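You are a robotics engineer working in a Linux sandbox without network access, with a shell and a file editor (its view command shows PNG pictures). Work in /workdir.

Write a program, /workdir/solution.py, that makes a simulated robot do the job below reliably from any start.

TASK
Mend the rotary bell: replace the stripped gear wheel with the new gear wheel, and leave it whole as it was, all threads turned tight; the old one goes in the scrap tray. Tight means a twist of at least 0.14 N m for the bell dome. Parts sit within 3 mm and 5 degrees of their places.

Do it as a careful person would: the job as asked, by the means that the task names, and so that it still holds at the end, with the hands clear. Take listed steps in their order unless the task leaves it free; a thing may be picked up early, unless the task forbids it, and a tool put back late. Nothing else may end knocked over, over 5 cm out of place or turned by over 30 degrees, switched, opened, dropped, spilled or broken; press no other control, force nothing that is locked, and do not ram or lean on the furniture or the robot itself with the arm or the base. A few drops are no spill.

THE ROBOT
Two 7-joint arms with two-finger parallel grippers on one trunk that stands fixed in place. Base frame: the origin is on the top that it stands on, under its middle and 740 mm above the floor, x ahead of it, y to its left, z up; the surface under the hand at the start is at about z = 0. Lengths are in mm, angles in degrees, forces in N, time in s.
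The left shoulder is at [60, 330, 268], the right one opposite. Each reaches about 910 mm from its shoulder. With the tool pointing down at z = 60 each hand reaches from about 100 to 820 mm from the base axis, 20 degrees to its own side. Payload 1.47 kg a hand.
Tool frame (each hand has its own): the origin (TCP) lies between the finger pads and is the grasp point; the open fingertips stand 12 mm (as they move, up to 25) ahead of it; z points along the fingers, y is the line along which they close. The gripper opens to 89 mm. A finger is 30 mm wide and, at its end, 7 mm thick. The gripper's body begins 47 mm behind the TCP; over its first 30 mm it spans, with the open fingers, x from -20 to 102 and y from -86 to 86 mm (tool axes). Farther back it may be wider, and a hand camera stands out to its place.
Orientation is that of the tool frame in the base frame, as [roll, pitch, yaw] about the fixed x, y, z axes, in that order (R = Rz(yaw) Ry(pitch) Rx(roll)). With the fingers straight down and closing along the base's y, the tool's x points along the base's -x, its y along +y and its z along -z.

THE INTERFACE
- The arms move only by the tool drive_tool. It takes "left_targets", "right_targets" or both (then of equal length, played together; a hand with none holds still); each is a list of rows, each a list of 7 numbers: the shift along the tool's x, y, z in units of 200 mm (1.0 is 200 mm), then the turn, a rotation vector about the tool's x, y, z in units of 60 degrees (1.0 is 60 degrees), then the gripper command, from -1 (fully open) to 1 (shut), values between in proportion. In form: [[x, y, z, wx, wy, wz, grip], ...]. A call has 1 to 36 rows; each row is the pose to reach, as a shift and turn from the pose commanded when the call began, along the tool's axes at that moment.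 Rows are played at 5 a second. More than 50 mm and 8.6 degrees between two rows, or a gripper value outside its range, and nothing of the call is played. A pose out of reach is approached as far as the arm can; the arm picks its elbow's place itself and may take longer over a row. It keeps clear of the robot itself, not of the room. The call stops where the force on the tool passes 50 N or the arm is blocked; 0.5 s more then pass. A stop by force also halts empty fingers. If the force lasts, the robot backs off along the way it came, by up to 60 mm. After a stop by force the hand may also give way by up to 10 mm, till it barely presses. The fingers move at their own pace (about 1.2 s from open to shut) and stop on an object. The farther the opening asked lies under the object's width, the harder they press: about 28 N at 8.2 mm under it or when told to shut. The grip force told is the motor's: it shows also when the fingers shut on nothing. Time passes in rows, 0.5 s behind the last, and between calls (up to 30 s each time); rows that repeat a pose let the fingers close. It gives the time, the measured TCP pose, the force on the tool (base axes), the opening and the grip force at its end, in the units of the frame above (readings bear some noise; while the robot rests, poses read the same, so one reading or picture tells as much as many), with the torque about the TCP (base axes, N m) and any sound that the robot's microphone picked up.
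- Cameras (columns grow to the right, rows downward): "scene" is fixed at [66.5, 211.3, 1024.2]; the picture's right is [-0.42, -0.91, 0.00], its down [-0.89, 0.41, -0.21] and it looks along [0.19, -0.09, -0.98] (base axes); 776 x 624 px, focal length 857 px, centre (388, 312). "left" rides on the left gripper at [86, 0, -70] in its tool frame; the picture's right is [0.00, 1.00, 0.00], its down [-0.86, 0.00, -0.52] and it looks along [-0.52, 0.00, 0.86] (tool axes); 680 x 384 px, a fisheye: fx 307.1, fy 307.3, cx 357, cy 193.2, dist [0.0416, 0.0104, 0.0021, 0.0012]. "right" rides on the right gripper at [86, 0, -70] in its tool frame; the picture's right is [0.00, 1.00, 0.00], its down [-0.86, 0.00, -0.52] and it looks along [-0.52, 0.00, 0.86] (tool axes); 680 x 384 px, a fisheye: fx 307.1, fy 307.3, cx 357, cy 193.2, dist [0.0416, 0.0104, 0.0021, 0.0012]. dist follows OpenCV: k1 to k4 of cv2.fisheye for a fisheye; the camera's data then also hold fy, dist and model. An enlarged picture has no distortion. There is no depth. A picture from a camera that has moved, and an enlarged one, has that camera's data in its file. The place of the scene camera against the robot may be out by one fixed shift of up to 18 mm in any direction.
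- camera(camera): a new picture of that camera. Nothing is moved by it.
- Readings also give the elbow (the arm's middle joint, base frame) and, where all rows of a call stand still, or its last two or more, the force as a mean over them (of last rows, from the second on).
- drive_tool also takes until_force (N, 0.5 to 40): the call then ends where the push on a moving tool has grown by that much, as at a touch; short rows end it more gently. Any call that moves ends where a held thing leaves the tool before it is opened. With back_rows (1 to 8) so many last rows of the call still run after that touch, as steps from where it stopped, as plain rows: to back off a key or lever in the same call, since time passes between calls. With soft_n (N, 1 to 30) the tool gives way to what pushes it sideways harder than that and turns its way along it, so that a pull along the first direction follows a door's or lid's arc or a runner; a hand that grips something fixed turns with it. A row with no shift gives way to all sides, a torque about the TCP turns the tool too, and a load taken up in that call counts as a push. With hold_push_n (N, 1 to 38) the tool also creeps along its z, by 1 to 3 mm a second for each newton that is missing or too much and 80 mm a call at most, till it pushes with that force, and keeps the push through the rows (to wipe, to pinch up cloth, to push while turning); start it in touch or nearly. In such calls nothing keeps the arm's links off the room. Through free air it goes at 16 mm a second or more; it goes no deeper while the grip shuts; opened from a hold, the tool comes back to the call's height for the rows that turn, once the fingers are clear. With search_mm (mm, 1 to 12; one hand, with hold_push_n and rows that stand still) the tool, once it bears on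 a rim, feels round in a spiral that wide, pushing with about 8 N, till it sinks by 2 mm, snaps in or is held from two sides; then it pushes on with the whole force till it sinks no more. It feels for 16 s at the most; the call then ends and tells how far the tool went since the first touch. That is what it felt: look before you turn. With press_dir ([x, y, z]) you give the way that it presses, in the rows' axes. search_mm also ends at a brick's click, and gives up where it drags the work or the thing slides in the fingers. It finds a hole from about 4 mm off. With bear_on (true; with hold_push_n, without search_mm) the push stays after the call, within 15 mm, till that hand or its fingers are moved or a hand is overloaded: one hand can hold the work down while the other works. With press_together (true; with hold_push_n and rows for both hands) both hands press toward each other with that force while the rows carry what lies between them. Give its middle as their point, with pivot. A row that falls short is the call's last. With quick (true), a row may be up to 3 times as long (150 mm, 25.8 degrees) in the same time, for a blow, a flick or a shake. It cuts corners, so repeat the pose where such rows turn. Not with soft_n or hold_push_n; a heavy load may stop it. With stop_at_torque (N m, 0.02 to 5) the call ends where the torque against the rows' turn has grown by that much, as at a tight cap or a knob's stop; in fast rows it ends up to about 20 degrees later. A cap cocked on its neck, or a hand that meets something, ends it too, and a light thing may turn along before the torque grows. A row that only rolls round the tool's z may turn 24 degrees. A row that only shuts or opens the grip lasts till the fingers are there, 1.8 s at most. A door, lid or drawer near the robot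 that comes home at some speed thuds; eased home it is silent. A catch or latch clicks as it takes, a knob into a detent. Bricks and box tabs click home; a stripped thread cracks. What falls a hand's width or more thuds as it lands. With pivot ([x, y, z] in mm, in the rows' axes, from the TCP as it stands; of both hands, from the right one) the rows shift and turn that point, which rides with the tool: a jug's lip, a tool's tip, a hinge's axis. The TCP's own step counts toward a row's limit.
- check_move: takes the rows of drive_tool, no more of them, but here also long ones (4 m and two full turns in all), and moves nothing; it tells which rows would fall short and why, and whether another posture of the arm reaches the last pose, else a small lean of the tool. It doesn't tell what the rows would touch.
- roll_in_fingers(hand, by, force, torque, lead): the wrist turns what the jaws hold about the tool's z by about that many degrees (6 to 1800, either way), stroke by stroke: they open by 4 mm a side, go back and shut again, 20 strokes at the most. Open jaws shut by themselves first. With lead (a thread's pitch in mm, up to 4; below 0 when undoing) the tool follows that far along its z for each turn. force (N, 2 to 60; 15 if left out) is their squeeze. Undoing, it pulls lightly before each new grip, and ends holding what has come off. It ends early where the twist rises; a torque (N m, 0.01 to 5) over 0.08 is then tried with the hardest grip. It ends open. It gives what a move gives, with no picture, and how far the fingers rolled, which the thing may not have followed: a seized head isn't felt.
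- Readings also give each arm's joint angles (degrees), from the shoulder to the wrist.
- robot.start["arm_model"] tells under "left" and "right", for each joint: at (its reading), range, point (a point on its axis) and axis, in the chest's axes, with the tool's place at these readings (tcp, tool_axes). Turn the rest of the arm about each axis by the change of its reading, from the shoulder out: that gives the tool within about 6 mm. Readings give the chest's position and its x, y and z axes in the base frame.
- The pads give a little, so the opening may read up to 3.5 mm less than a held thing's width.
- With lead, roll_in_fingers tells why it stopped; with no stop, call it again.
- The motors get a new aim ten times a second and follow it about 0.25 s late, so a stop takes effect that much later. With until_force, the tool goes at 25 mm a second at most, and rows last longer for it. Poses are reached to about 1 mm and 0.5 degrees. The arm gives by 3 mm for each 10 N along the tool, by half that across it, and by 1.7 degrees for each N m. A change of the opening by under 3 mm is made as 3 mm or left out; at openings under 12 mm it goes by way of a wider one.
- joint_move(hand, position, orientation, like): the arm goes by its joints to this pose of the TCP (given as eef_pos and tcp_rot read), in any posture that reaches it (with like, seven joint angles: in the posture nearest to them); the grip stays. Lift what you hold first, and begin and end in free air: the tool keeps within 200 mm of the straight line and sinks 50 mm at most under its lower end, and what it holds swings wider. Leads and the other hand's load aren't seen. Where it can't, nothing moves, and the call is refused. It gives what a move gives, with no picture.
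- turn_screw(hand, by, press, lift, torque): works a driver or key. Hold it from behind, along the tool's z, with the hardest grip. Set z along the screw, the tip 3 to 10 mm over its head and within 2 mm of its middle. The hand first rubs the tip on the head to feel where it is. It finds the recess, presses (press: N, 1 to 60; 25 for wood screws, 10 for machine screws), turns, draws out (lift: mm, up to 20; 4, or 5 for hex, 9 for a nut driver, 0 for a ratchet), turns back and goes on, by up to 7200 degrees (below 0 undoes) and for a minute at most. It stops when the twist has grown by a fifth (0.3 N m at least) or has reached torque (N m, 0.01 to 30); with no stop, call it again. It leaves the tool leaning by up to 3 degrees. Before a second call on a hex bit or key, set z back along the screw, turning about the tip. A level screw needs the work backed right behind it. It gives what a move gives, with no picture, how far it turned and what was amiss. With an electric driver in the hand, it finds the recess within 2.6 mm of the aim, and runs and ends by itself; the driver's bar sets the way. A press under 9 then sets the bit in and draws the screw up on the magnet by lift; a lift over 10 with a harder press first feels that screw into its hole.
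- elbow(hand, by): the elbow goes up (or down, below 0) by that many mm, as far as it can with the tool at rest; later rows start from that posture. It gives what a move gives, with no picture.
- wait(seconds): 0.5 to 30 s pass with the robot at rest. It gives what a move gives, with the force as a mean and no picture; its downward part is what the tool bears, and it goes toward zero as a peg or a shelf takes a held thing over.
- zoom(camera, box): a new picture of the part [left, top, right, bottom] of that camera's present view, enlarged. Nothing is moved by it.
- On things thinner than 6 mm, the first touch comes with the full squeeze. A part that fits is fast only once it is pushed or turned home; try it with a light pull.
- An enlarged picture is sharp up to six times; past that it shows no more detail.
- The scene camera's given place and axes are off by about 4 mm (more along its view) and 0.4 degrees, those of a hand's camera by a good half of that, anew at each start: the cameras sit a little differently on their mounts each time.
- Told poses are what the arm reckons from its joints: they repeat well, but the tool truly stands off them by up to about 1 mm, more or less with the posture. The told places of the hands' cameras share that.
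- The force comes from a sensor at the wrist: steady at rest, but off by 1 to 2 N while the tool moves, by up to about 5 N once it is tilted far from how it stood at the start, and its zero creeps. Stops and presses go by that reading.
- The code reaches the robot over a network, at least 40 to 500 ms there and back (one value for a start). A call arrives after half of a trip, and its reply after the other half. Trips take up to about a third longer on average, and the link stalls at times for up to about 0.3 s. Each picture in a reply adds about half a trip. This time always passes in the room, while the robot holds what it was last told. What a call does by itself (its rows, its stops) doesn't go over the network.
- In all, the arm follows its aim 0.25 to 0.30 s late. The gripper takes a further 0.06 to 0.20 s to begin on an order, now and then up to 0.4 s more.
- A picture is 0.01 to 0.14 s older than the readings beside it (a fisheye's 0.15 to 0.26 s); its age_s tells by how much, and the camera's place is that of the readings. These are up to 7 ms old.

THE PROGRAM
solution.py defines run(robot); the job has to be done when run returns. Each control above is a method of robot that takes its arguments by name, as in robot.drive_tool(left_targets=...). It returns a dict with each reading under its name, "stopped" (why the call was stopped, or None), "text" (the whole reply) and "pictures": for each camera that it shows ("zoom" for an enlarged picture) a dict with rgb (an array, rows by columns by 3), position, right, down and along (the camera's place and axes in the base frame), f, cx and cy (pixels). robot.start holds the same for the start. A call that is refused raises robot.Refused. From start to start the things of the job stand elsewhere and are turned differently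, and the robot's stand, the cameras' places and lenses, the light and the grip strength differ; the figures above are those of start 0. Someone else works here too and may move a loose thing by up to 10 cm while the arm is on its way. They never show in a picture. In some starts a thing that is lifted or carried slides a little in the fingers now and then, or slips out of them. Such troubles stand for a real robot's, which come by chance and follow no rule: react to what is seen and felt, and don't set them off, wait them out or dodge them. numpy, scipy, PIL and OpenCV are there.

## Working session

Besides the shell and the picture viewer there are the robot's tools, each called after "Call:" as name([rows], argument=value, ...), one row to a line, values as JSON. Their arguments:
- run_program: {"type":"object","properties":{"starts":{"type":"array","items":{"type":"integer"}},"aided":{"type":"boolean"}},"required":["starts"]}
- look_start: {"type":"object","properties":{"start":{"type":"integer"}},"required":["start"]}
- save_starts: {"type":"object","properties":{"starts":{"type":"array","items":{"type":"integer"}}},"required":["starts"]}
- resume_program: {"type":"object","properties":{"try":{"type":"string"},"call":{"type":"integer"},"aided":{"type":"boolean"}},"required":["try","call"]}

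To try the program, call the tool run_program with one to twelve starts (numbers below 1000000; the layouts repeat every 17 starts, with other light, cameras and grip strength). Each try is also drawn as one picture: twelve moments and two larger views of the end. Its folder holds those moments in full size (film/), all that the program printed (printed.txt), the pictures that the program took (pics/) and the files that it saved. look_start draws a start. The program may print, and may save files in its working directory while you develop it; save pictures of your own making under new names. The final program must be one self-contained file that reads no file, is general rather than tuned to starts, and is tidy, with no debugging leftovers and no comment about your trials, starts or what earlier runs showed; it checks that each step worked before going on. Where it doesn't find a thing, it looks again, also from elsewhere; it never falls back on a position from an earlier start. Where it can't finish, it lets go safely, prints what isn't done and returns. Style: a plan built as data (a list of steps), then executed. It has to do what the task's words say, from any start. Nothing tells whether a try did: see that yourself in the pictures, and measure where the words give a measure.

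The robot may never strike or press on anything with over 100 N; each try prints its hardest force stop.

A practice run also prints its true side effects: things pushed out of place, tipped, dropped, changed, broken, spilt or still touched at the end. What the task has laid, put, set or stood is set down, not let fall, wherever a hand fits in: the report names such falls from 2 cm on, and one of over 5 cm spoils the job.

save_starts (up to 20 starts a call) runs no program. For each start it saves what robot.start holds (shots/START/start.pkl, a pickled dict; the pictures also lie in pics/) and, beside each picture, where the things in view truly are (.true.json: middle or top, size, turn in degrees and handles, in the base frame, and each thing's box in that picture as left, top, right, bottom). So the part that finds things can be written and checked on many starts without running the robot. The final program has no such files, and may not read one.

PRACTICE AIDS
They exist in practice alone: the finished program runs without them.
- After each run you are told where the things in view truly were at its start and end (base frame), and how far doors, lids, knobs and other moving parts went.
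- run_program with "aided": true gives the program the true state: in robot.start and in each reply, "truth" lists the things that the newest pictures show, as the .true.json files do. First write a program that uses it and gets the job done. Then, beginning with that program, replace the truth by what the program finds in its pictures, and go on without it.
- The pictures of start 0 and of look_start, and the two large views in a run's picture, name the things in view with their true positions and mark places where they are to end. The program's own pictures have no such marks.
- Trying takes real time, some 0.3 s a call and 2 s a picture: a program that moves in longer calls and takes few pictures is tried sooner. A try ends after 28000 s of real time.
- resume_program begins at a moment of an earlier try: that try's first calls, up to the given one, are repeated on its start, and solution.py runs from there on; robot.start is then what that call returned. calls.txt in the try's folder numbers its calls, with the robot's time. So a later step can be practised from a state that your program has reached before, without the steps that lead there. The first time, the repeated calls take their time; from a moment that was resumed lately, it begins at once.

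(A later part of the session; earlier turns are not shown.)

View /tmp/m0.png

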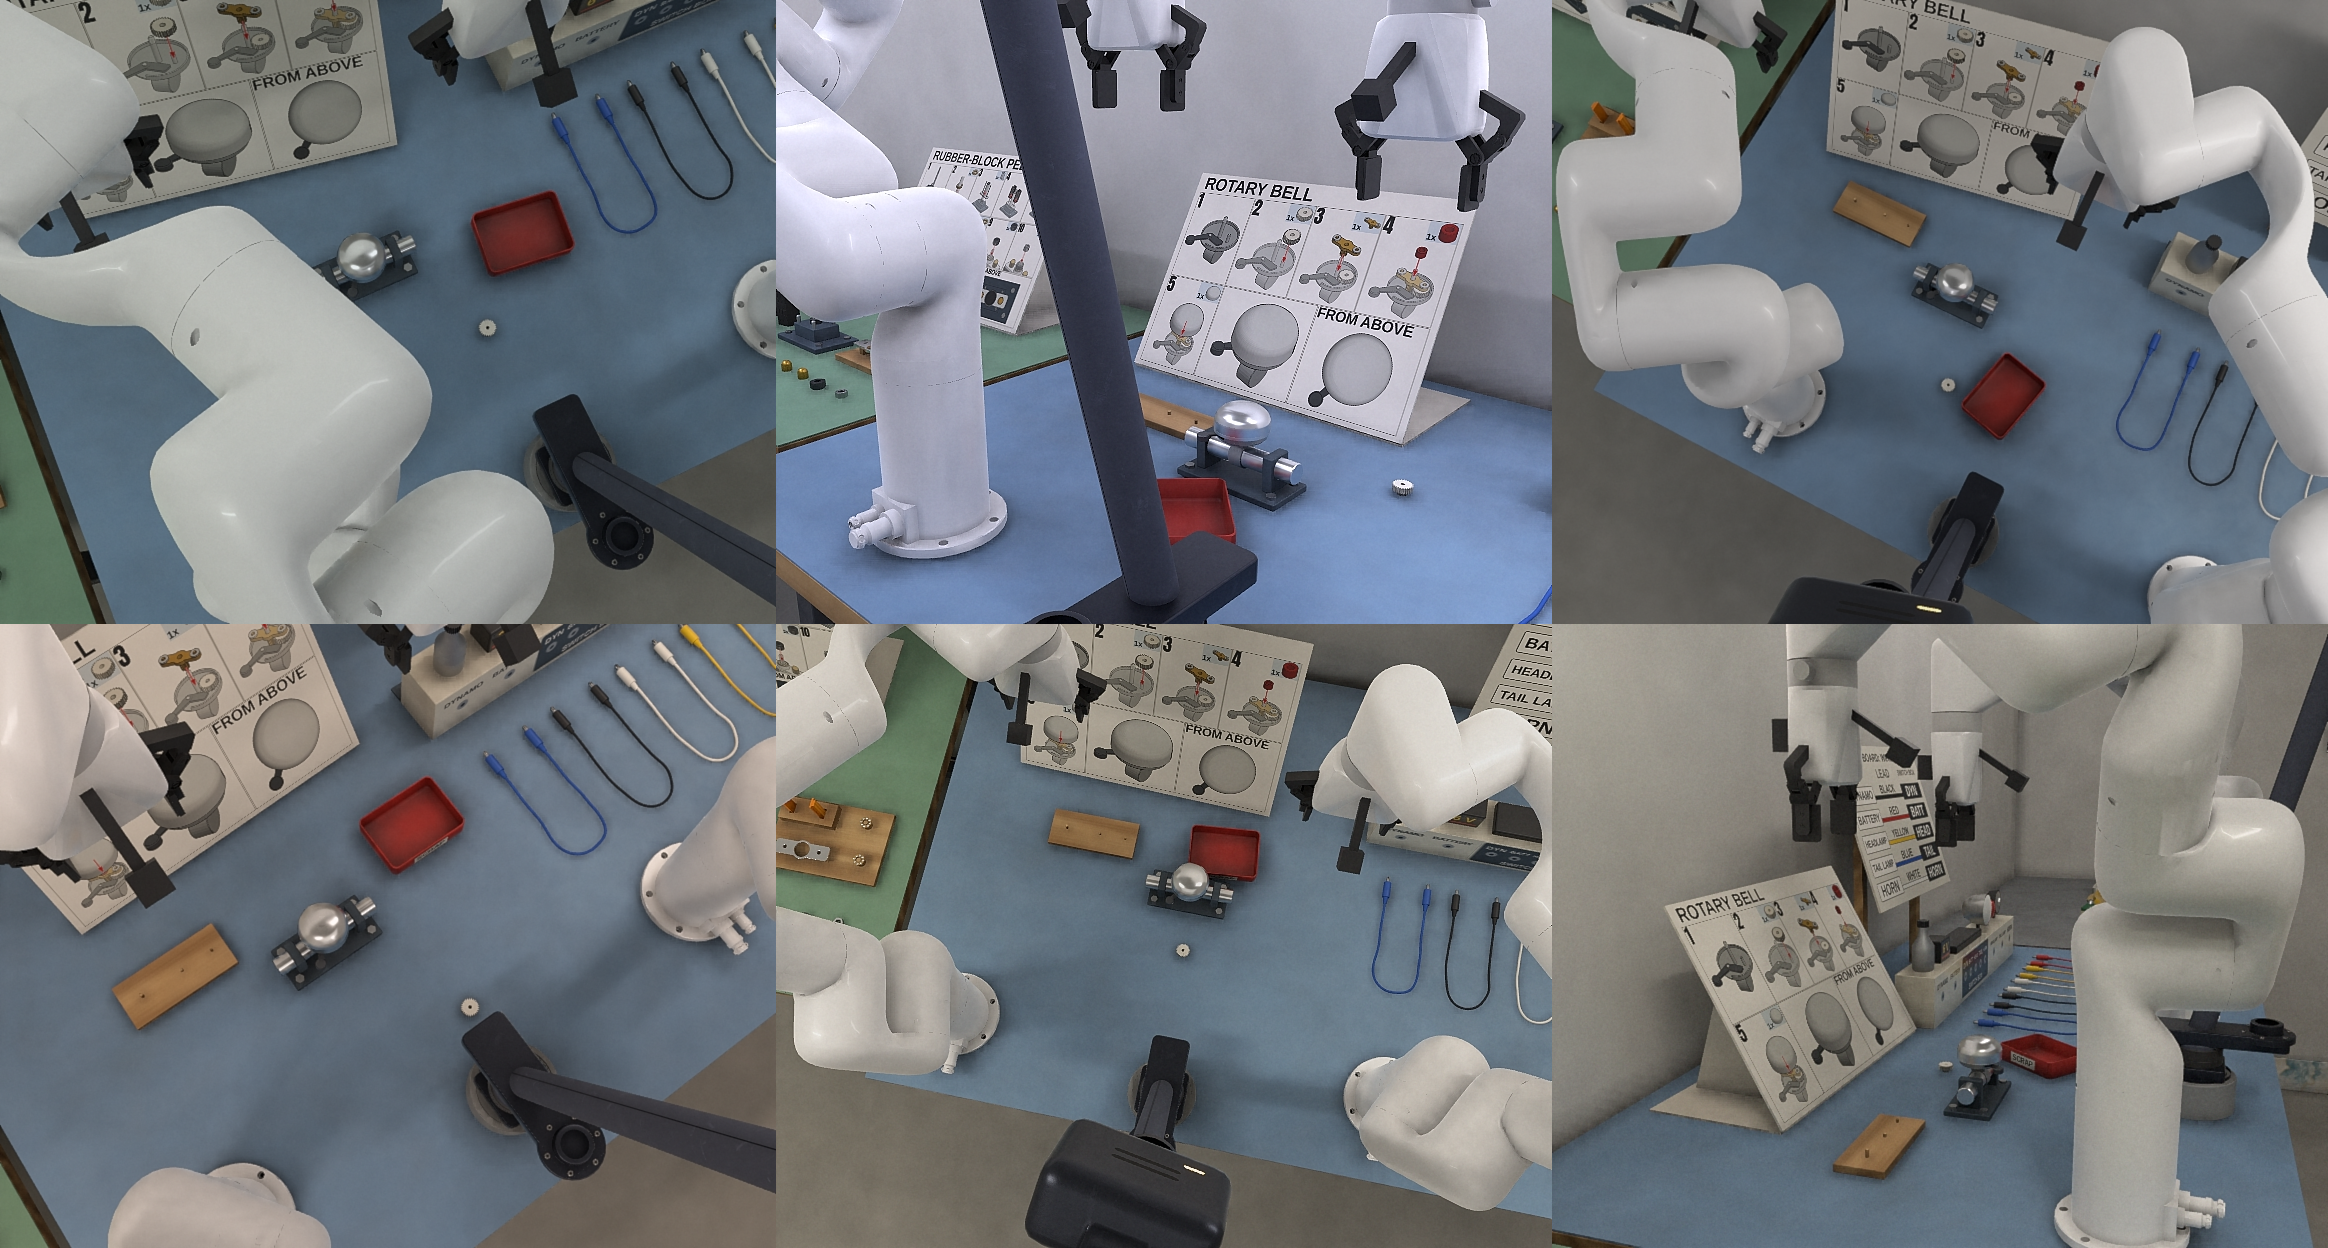

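View /tmp/m1.png

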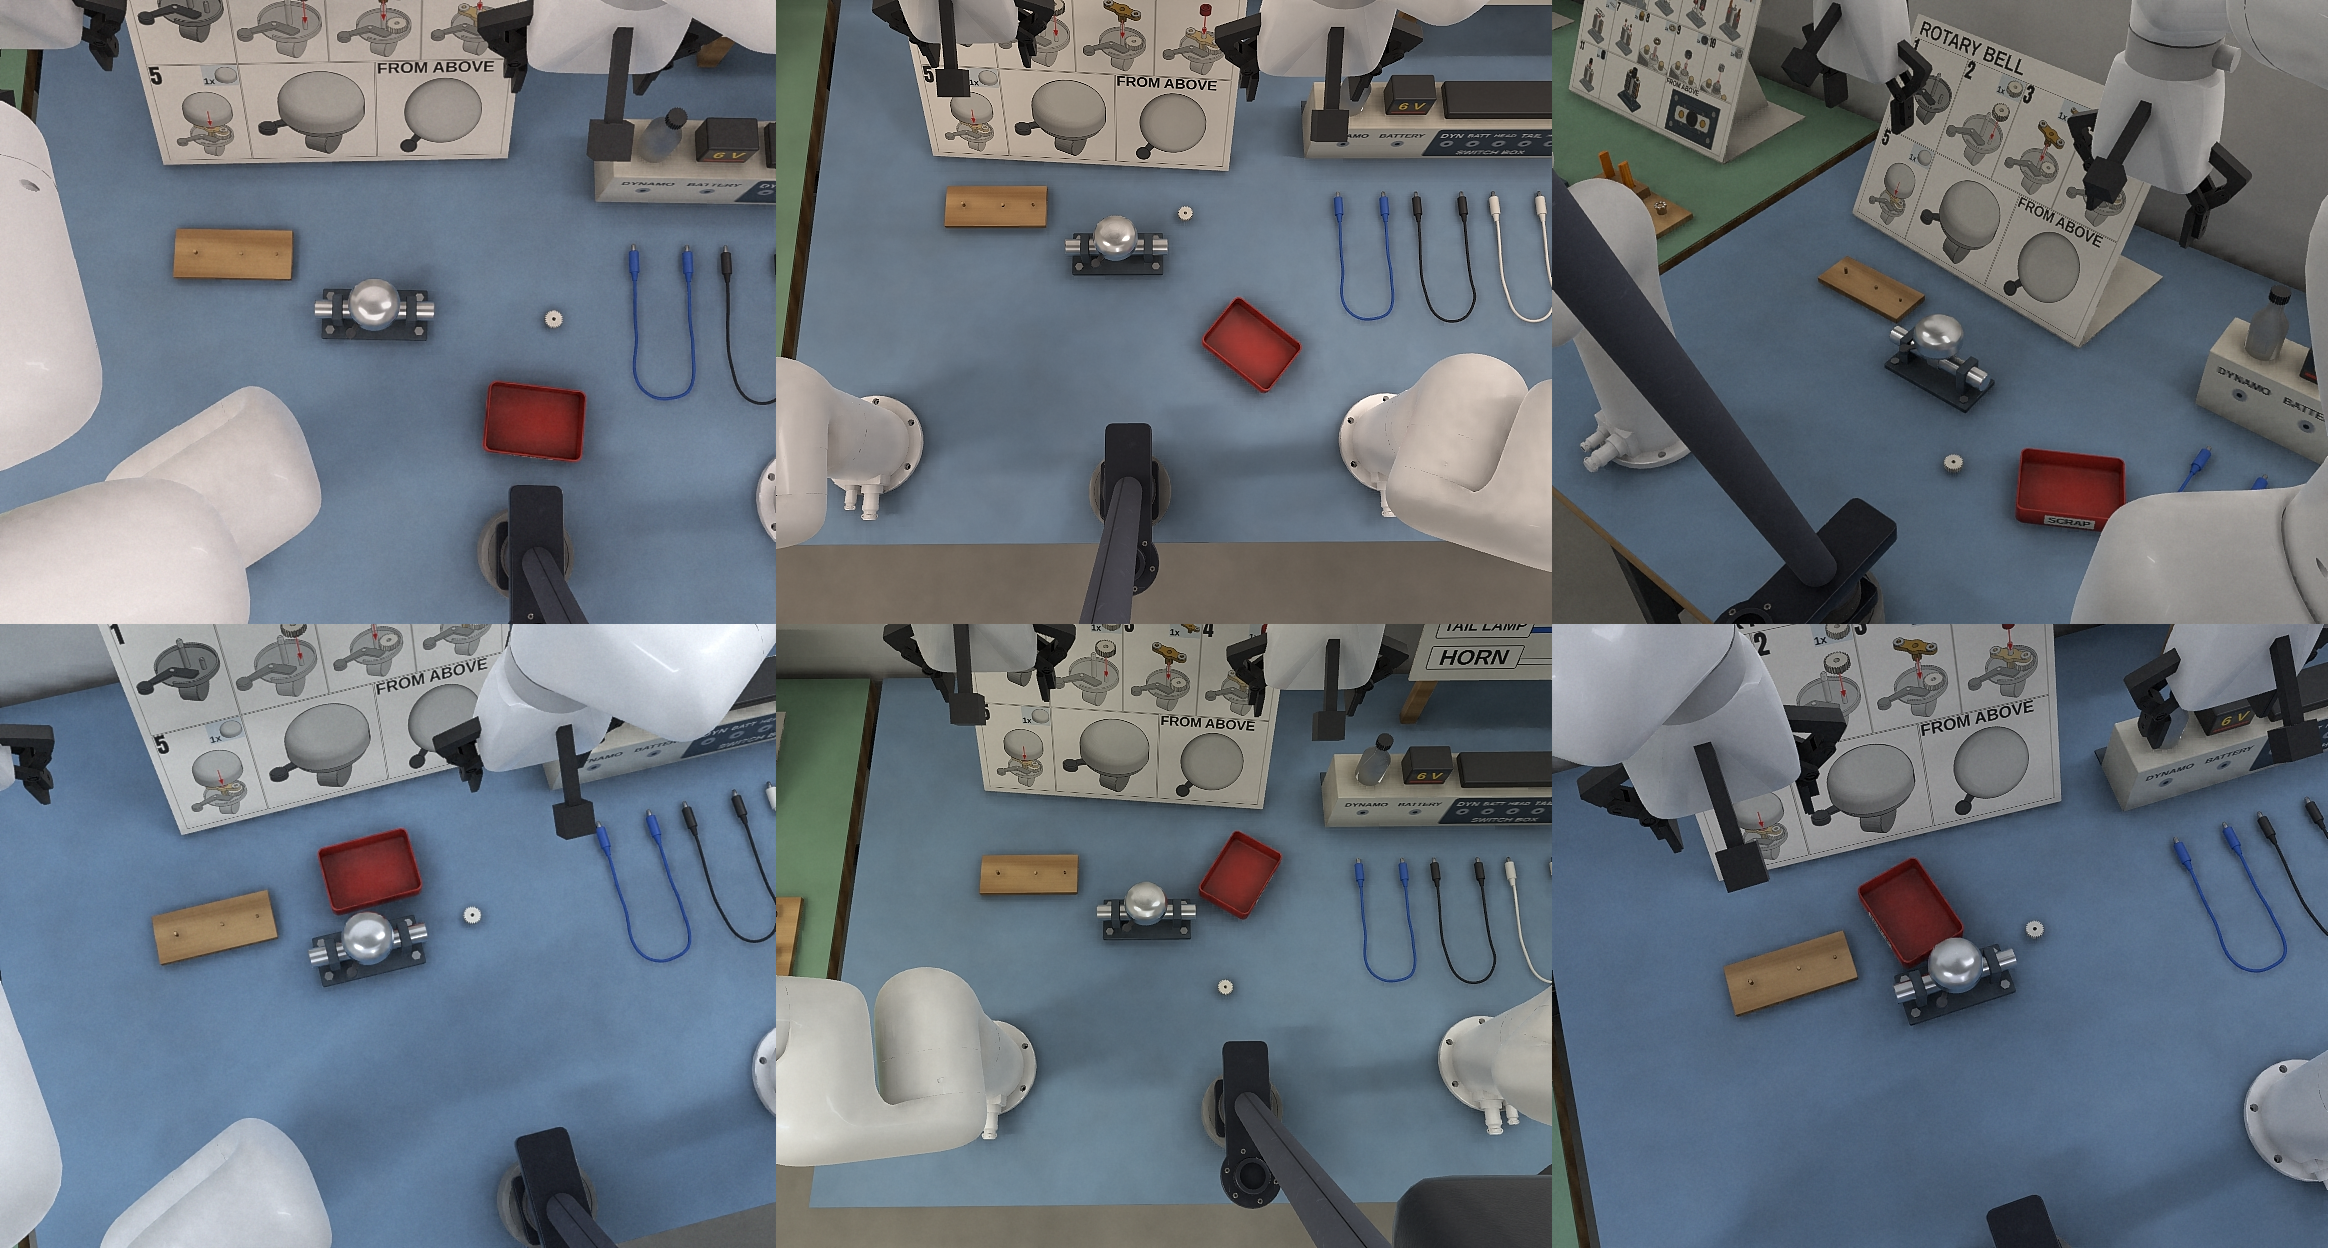

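View /tmp/m2.png

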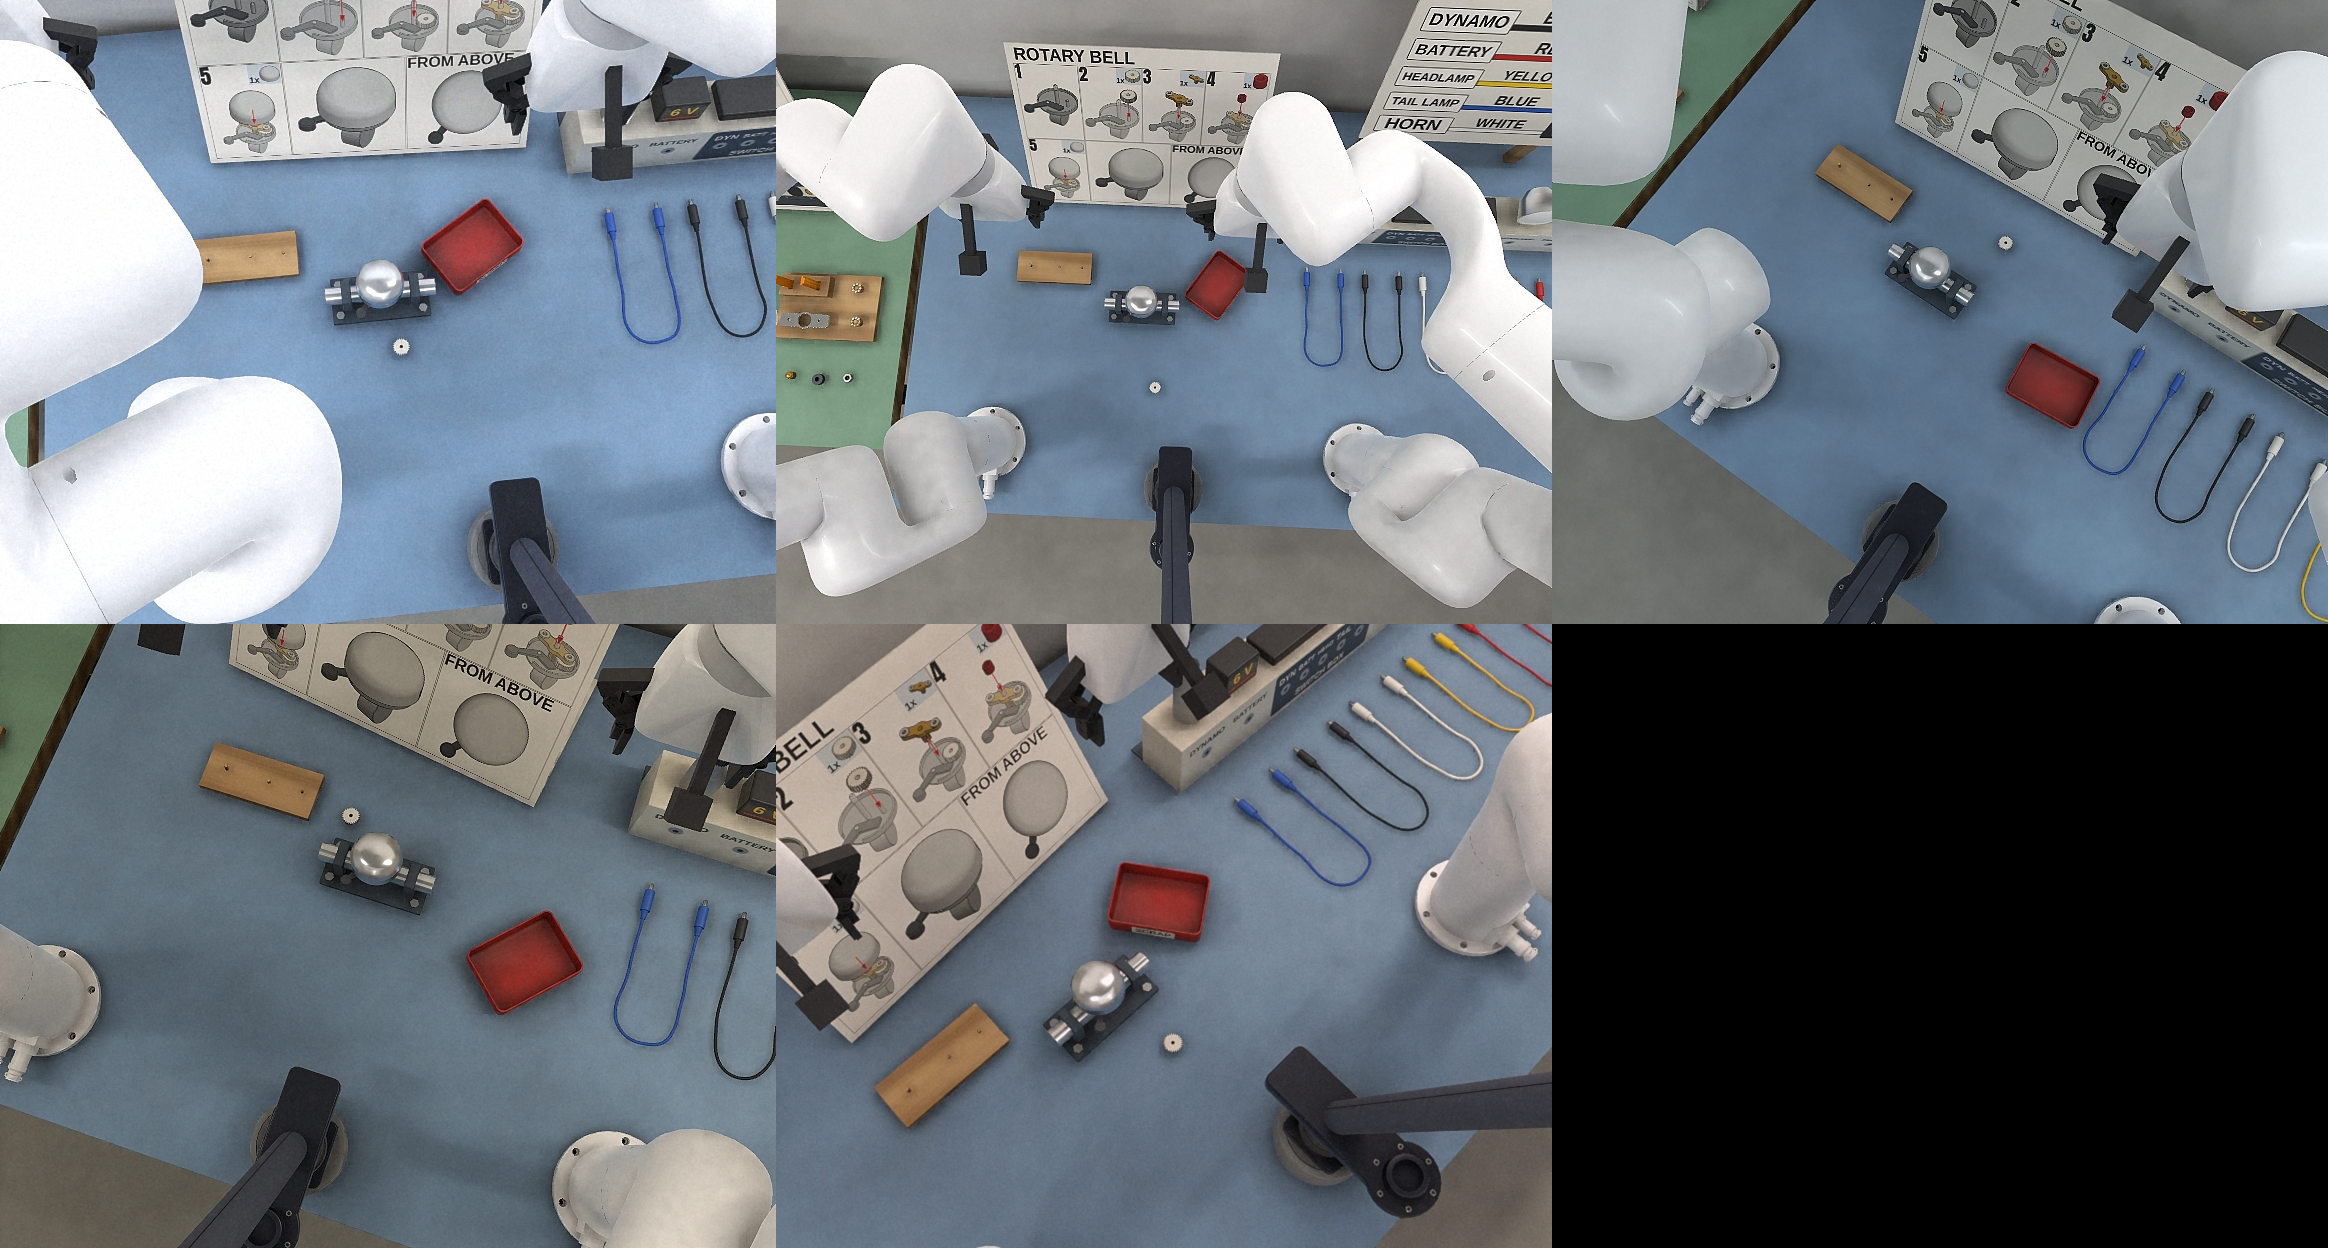

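```bash
mkdir -p /workdir/dev; cd /workdir; cat > dev/xlib.py <<'EOF'
import numpy as np, cv2, math, pickle
from scipy.spatial.transform import Rotation as Rot
def Rof(rpy): return Rot.from_euler('xyz', rpy, degrees=True).as_matrix()
def down(yaw=0.0, tilt=0.0):
    return Rot.from_euler('z', yaw, degrees=True).as_matrix() @ np.diag([-1.,1.,-1.]) @ Rot.from_euler('y', tilt, degrees=True).as_matrix()
def gcmd(mm): return float(np.clip(1-2*mm/89.0,-1,1))
def short(r,h):
    return f"t={r['t']} pos={r[h+'_eef_pos']} rot={r[h+'_tcp_rot']} F={r[h+'_wrist_force']} T={r[h+'_ft_torque']} op={r[h+'_opening']} gf={r[h+'_grasp_force']} stop={r['stopped']}"
class Arm:
    def __init__(s, robot, h):
        s.robot=robot; s.h=h; s.r=robot.start; s.g=gcmd(s.r[h+'_opening'])
        if s.r[h+'_grasp_force']>3: s.g=1.0
        s.sync()
    def sync(s):
        s.p=np.array(s.r[s.h+'_eef_pos'],float); s.R=Rof(s.r[s.h+'_tcp_rot'])
    def rows(s,p,R,step=40,astep=8,hold=0):
        d=s.R.T@(np.array(p,float)-s.p); w=Rot.from_matrix(s.R.T@R).as_rotvec(degrees=True)
        n=max(1,int(math.ceil(max(np.linalg.norm(d)/step,np.linalg.norm(w)/astep))))
        rows=[[*(d*k/n/200),*(w*k/n/60),s.g] for k in range(1,n+1)]
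        return [[float(x) for x in r] for r in rows+[rows[-1]]*hold]
    def go(s,p=None,R=None,step=40,astep=8,hold=0,verbose=True,**kw):
        p=s.p if p is None else np.array(p,float); R=s.R if R is None else R
        rows=s.rows(p,R,step,astep,hold)
        s.r=s.robot.drive_tool(**{s.h+'_targets':rows},**kw)
        if verbose: print('go',np.round(p,1),short(s.r,s.h)); extra(s.r)
        if s.r['stopped'] or kw: s.sync()
        else: s.p=p; s.R=R
        return s.r
    def grip(s,mm):
        s.g=gcmd(mm)
        s.r=s.robot.drive_tool(**{s.h+'_targets':[[0,0,0,0,0,0,s.g]]})
        print('grip',mm,short(s.r,s.h)); extra(s.r)
        return s.r
def extra(r):
    for l in r['text'].split('\n'):
        if not (l.startswith('left_') or l.startswith('right_') or l.startswith('chest') or l.startswith('t:')): print('      |',l)
def proj(c,P):
    d=np.array(P,float)-c['position']
    x,y,z=d@c['right'],d@c['down'],d@c['along']
    if c.get('model')=='fisheye':
        r=np.hypot(x,y); th=np.arctan2(r,z); k=c['dist']
        td=th*(1+k[0]*th**2+k[1]*th**4+k[2]*th**6+k[3]*th**8)
        return np.stack([c['cx']+c['f']*td*x/r,c['cy']+c['fy']*td*y/r],-1)
    return np.stack([c['cx']+c['f']*x/z,c['cy']+c['f']*y/z],-1)
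def truth(r,name):
    t=r['truth']
    if isinstance(t,dict): t=t.get('things',t)
    for x in t:
        if x['name']==name: return x
EOF
cat > dev/e1.py <<'EOF'
def run(robot):
    print(robot.start.get('truth'))
    r=robot.zoom(camera='scene',box=[400,170,560,310]); print(r['text']); print({k:v for k,v in r['pictures']['zoom'].items() if k!='rgb'}, r['pictures']['zoom']['rgb'].shape)
    robot.zoom(camera='scene',box=[550,190,710,330])
    robot.zoom(camera='scene',box=[360,270,560,400])
    robot.zoom(camera='scene',box=[400,385,540,510])
    L=Arm(robot,'left')
    r=L.go([370,340,120],down(0))
    print(list(r['pictures'].keys()))
    r=robot.camera(camera='left'); c=r['pictures']['left']
    u=proj(c,[388,340,20]); 
    r=robot.zoom(camera='left',box=[int(u[0]-170),int(u[1]-96),int(u[0]+170),int(u[1]+96)])
    print(r['text']); print({k:v for k,v in r['pictures']['zoom'].items() if k!='rgb'}, r['pictures']['zoom']['rgb'].shape)
    r=L.go([370,340,60],down(0))
    r=robot.camera(camera='left')
    r=L.go([370,340,160],down(0))
    r=L.go([318,200,160],down(0))
    r=robot.camera(camera='left')
    r=L.go([318,170,110],down(0))
    r=robot.camera(camera='left')
    print(r.get('truth'))
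EOF
cat dev/xlib.py dev/e1.py > solution.py
```

```text
(no output)
```

Call:
run_program(starts=[1], aided=true)

```text
start 1: the program ran to its end; ended at 11 s after 14 calls; force stops 0; side effects: none; picture: runs/002_start1/film.png
truly, at the start (base frame, mm): new gear wheel middle [408.0, 33.0, 6.0], turned -35.0 degrees; bell dome middle [318.0, 170.0, 74.0], turned -90.0 degrees; bell scrap top [207.0, 149.0, 4.0], turned 43.0 degrees; thumb lever middle [296.0, 186.0, 56.0], turned to -0.0 degrees (shut 0.0, open 24.0); blue plug middle [387.0, -138.0, 6.0], turned 90.0 degrees; scrap tray middle [207.0, 149.0, 13.0], turned 43.0 degrees; blue lead middle [288.0, -170.0, 3.0]; bell parts board middle [388.0, 340.0, 10.0], turned -90.0 degrees; blue plug middle [387.0, -202.0, 6.0], turned 90.0 degrees; bell leaflet middle [605.0, 295.0, 133.0], turned -90.0 degrees; black plug middle [387.0, -248.0, 6.0], turned 90.0 degrees
truly, at the end (base frame, mm): new gear wheel middle [408.0, 33.0, 6.0], turned -35.0 degrees; bell dome middle [318.0, 170.0, 74.0], turned -90.0 degrees; bell scrap top [207.0, 149.0, 4.0], turned 43.0 degrees; thumb lever middle [296.0, 186.0, 56.0], turned to -0.0 degrees (shut 0.0, open 24.0); scrap tray middle [207.0, 149.0, 13.0], turned 43.0 degrees; bell parts board middle [388.0, 340.0, 10.0], turned -90.0 degrees; bell leaflet middle [605.0, 295.0, 133.0], turned -90.0 degrees; blue plug middle [387.0, -138.0, 6.0], turned 90.0 degrees; blue lead middle [288.0, -170.0, 3.0]; blue plug middle [387.0, -202.0, 6.0], turned 90.0 degrees; black plug middle [387.0, -248.0, 6.0], turned 90.0 degrees
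truly, parts that move: thumb lever turns from 0 (shut) to 24 (open) degrees: -0 at the start, -0 to -0 on the way, -0 at the end
rray([ 5.182e-01, -6.000e-04, -8.552e-01]), 'f': 541.7, 'cx': 339.9, 'cy': 338.2, 'age_s': 0.209} (680, 680, 3)
go [370. 340.  60.] t=5.3 pos=[369.6, 339.7, 60.2] rot=[180.0, 0.0, -179.9] F=[0.4, 0.5, 0.2] T=[-0.07, 0.02, 0.01] op=88.8 gf=0.1 stop=None
      | left joints allow a turn about the tool's z of: [40.0, -340.0]
go [370. 340. 160.] t=7.0 pos=[369.6, 339.9, 160.4] rot=[-179.9, 0.2, -179.9] F=[0.1, 0.0, 0.0] T=[0.01, 0.01, 0.01] op=88.8 gf=0.1 stop=None
      | left joints allow a turn about the tool's z of: [50.0, -360.0]
go [318. 200. 160.] t=8.7 pos=[317.7, 199.8, 160.0] rot=[180.0, 0.1, -179.9] F=[-0.1, 0.2, -0.1] T=[-0.04, -0.02, 0.0] op=88.8 gf=0.1 stop=None
      | left joints allow a turn about the tool's z of: [80.0, -360.0]
go [318. 170. 110.] t=10.2 pos=[317.1, 170.4, 110.0] rot=[179.9, 0.0, -179.9] F=[-0.3, 0.0, 0.0] T=[-0.01, -0.04, 0.01] op=88.8 gf=0.1 stop=None
      | left joints allow a turn about the tool's z of: [80.0, -320.0]
[{'name': 'new gear wheel', 'centre': [408.0, 33.0, 6.0], 'size': [20.0, 20.0, 11.0], 'yaw': -35.0, 'tilt': 0, 'foot_top_z': [0.0, 11.0]}, {'name': 'bell dome', 'centre': [318.0, 170.0, 74.0], 'size': [58.0, 58.0, 28.0], 'yaw': -90.0, 'tilt': 0, 'foot_top_z': [60.0, 88.0]}, {'name': 'bell scrap', 'top': [207.0, 149.0, 4.0], 'size': [104.0, 74.0], 'yaw': 43.0}, {'name': 'thumb lever', 'centre': [296.0, 186.0, 56.0], 'moves': 'turns', 'axis': [0.0, 0.0, -1.0], 'pivot': [308.0, 179.0, 56.0], 'now': -0.0, 'shut_open': [0.0, 24.0]}, {'name': 'scrap tray', 'centre': [207.0, 149.0, 13.0], 'size': [110.0, 80.0, 26.0], 'yaw': 43.0, 'tilt': 0, 'foot_top_z': [0.0, 26.0]}, {'name': 'bell parts board', 'centre':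 [388.0, 340.0, 10.0], 'size': [140.0, 60.0, 20.0], 'yaw': -90.0, 'tilt': 0, 'foot_top_z': [0.0, 20.0]}, {'name': 'bell leaflet', 'centre': [605.0, 295.0, 133.0], 'size': [420.0, 193.0, 265.0], 'yaw': -90.0, 'tilt': 0, 'foot_top_z': [0.0, 265.0]}, {'name': 'blue plug', 'centre': [387.0, -138.0, 6.0], 'size': [12.0, 12.0, 46.0], 'yaw': 90.0, 'tilt': 90, 'foot_top_z': [0.0, 12.0]}, {'name': 'blue lead', 'centre': [288.0, -170.0, 3.0], 'corners': [[233.0, -145.0, 2.0], [233.0, -195.0, 2.0], [366.0, -202.0, 6.0], [366.0, -138.0, 6.0]], 'top_z': 6.0}, {'name': 'blue plug', 'centre': [387.0, -202.0, 6.0], 'size': [12.0, 12.0, 46.0], 'yaw': 90.0, 'tilt': 90, 'foot_top_z': [0.0, 12.0]}, {'name': 'black plug', 'centre': [387.0, -248.0, 6.0], 'size': [12.0, 12.0, 46.0], 'yaw': 90.0, 'tilt': 90, 'foot_top_z': [0.0, 12.0]}]
```

```bash
cd /workdir; ls runs/002_start1 runs/002_start1/pics; cat runs/002_start1/calls.txt; cut -c1-600 runs/002_start1/printed.txt | head -40
```

```text
runs/002_start1:
calls.txt
film
film.png
pics
printed.txt
solution.py

runs/002_start1/pics:
000_left.json
000_left.png
000_right.json
000_right.png
000_scene.json
000_scene.png
001_zoom.json
001_zoom.png
002_zoom.json
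002_zoom.png
003_zoom.json
003_zoom.png
004_zoom.json
004_zoom.png
006_left.json
006_left.png
007_zoom.json
007_zoom.png
010_left.json
010_left.png
013_left.json
013_left.png
015_left.json
015_left.png
1 0.2 s zoom
2 0.5 s zoom
3 0.9 s zoom
4 1.2 s zoom
5 3.5 s drive_tool
6 3.7 s camera
7 4.0 s zoom
8 5.3 s drive_tool
9 5.5 s camera
10 7.0 s drive_tool
11 8.7 s drive_tool
12 8.9 s camera
13 10.2 s drive_tool
14 10.4 s camera
[{'name': 'new gear wheel', 'centre': [408.0, 33.0, 6.0], 'size': [20.0, 20.0, 11.0], 'yaw': -35.0, 'tilt': 0, 'foot_top_z': [0.0, 11.0]}, {'name': 'bell dome', 'centre': [318.0, 170.0, 74.0], 'size': [58.0, 58.0, 28.0], 'yaw': -90.0, 'tilt': 0, 'foot_top_z': [60.0, 88.0]}, {'name': 'bell scrap', 'top': [207.0, 149.0, 4.0], 'size': [104.0, 74.0], 'yaw': 43.0}, {'name': 'thumb lever', 'centre': [296.0, 186.0, 56.0], 'moves': 'turns', 'axis': [0.0, 0.0, -1.0], 'pivot': [308.0, 179.0, 56.0], 'now': -0.0, 'shut_open': [0.0, 24.0]}, {'name': 'blue plug', 'centre': [387.0, -138.0, 6.0], 'size': [12.
4.46 times; it has an f, cx and cy of its own
{'position': array([-332.1, -314.6,  419.5]), 'right': array([ 0.6599, -0.7514,  0.    ]), 'down': array([-0.2056, -0.1805, -0.9619]), 'along': array([ 0.7227,  0.6347, -0.2736]), 'f': 3820.7, 'cx': -22.1, 'cy': 632.9, 'age_s': 0.043} (624, 776, 3)
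go [370. 340. 120.] t=3.5 pos=[369.3, 339.8, 119.9] rot=[-179.9, -0.1, -179.9] F=[-0.1, -0.1, 0.0] T=[0.01, -0.03, 0.01] op=88.8 gf=0.1 stop=None
      | left joints allow a turn about the tool's z of: [50.0, -350.0]
[]
1.76 times; it has an f, cx and cy of its own
{'position': array([283.6, 339.7, 190.6]), 'right': array([-0.001 ,  1.    , -0.0012]), 'down': array([0.8552, 0.0015, 0.5182]), 'along': array([ 5.182e-01, -6.000e-04, -8.552e-01]), 'f': 541.7, 'cx': 339.9, 'cy': 338.2, 'age_s': 0.209} (680, 680, 3)
go [370. 340.  60.] t=5.3 pos=[369.6, 339.7, 60.2] rot=[180.0, 0.0, -179.9] F=[0.4, 0.5, 0.2] T=[-0.07, 0.02, 0.01] op=88.8 gf=0.1 stop=None
      | left joints allow a turn about the tool's z of: [40.0, -340.0]
go [370. 340. 160.] t=7.0 pos=[369.6, 339.9, 160.4] rot=[-179.9, 0.2, -179.9] F=[0.1, 0.0, 0.0] T=[0.01, 0.01, 0.01] op=88.8 gf=0.1 stop=None
      | left joints allow a turn about the tool's z of: [50.0, -360.0]
go [318. 200. 160.] t=8.7 pos=[317.7, 199.8, 160.0] rot=[180.0, 0.1, -179.9] F=[-0.1, 0.2, -0.1] T=[-0.04, -0.02, 0.0] op=88.8 gf=0.1 stop=None
      | left joints allow a turn about the tool's z of: [80.0, -360.0]
go [318. 170. 110.] t=10.2 pos=[317.1, 170.4, 110.0] rot=[179.9, 0.0, -179.9] F=[-0.3, 0.0, 0.0] T=[-0.01, -0.04, 0.01] op=88.8 gf=0.1 stop=None
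      | left joints allow a turn about the tool's z of: [80.0, -320.0]
[{'name': 'new gear wheel', 'centre': [408.0, 33.0, 6.0], 'size': [20.0, 20.0, 11.0], 'yaw': -35.0, 'tilt': 0, 'foot_top_z': [0.0, 11.0]}, {'name': 'bell dome', 'centre': [318.0, 170.0, 74.0], 'size': [58.0, 58.0, 28.0], 'yaw': -90.0, 'tilt': 0, 'foot_top_z': [60.0, 88.0]}, {'name': 'bell scrap', 'top': [207.0, 149.0, 4.0], 'size': [104.0, 74.0], 'yaw': 43.0}, {'name': 'thumb lever', 'centre': [296.0, 186.0, 56.0], 'moves': 'turns', 'axis': [0.0, 0.0, -1.0], 'pivot': [308.0, 179.0, 56.0], 'now': -0.0, 'shut_open': [0.0, 24.0]}, {'name': 'scrap tray', 'centre': [207.0, 149.0, 13.0], 'size': [11
```

```bash
cd /workdir; cat > dev/mont.py <<'EOF'
import sys
from PIL import Image, ImageDraw
# usage: mont.py out ncol height files...
out=sys.argv[1]; nc=int(sys.argv[2]); H=int(sys.argv[3]); fs=sys.argv[4:]
ims=[Image.open(f).convert('RGB') for f in fs]
ims=[i.resize((int(i.width*H/i.height),H),Image.LANCZOS) for i in ims]
W=max(i.width for i in ims); nr=(len(ims)+nc-1)//nc
m=Image.new('RGB',(W*nc,H*nr)); d=ImageDraw.Draw(m)
for k,i in enumerate(ims):
    m.paste(i,(W*(k%nc),H*(k//nc))); d.text((W*(k%nc)+3,H*(k//nc)+3),'/'.join(fs[k].replace('/pics','').split('/')[-2:]),fill=(255,255,0))
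m.save(out)
EOF
P=runs/002_start1/pics; python3 dev/mont.py /tmp/a.png 2 624 $P/00[1-4]_zoom.png; python3 dev/mont.py /tmp/b.png 2 500 $P/007_zoom.png $P/010_left.png $P/013_left.png $P/015_left.png
```

```text
(no output)
```

View /tmp/a.png

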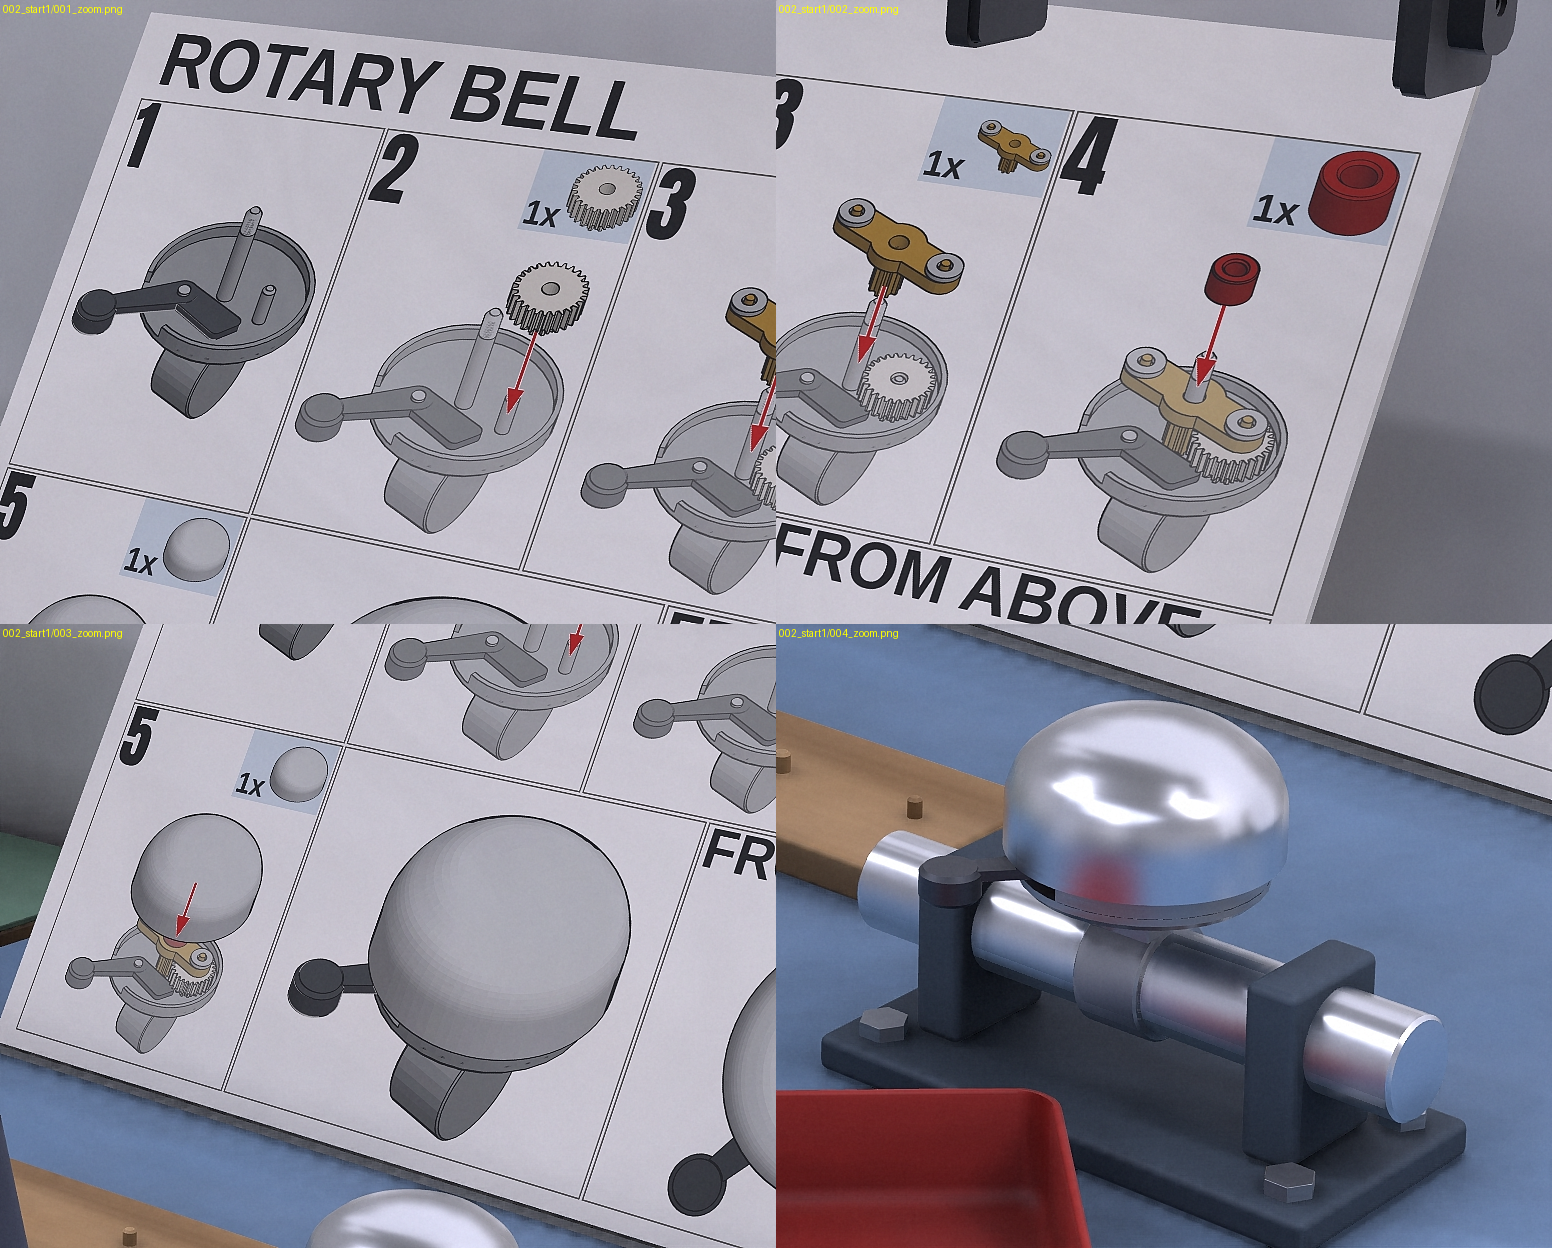

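View /tmp/b.png

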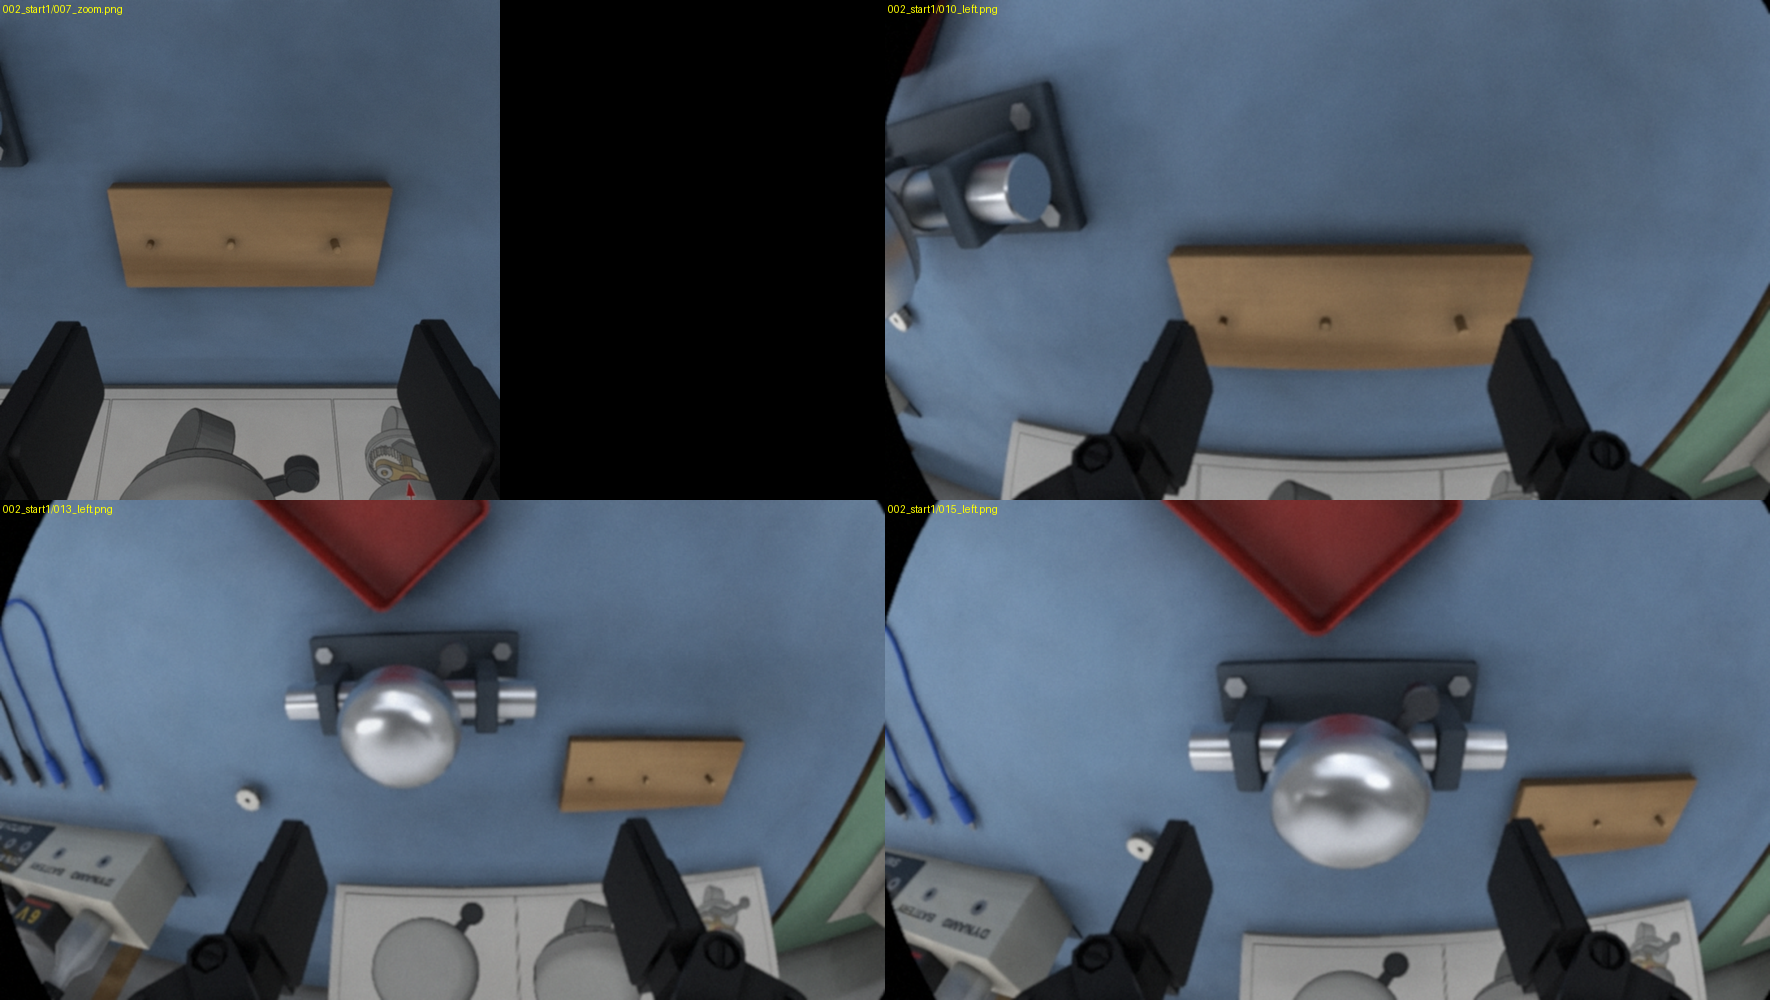

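```bash
cd /workdir; cat > dev/e2.py <<'EOF'
def run(robot):
    L=Arm(robot,'left')
    L.go([280,340,120],down(0))
    for op in [89,70,58,40,30,20,12,0]:
        L.go([280,340,32],down(0),verbose=False)
        L.grip(op)
        L.go([280,340,5],step=2,until_force=3)
        r=robot.wait(seconds=0.5); print('   wait',short(r,'left')); L.r=r; L.sync()
    L.go([280,340,150],down(0)); L.grip(89)
    L.go([318,170,150])
    L.go([318,170,100])
    L.go([318,170,83],hold=2)
    robot.camera(camera='left')
    L.grip(50)
    robot.camera(camera='left')
    r=robot.roll_in_fingers(hand='left',by=-1800,force=30,lead=-0.8); print(short(r,'left')); extra(r)
    r=robot.camera(camera='left'); print(truth(r,'bell dome'))
EOF
cat dev/xlib.py dev/e2.py > solution.py
```

```text
(no output)
```

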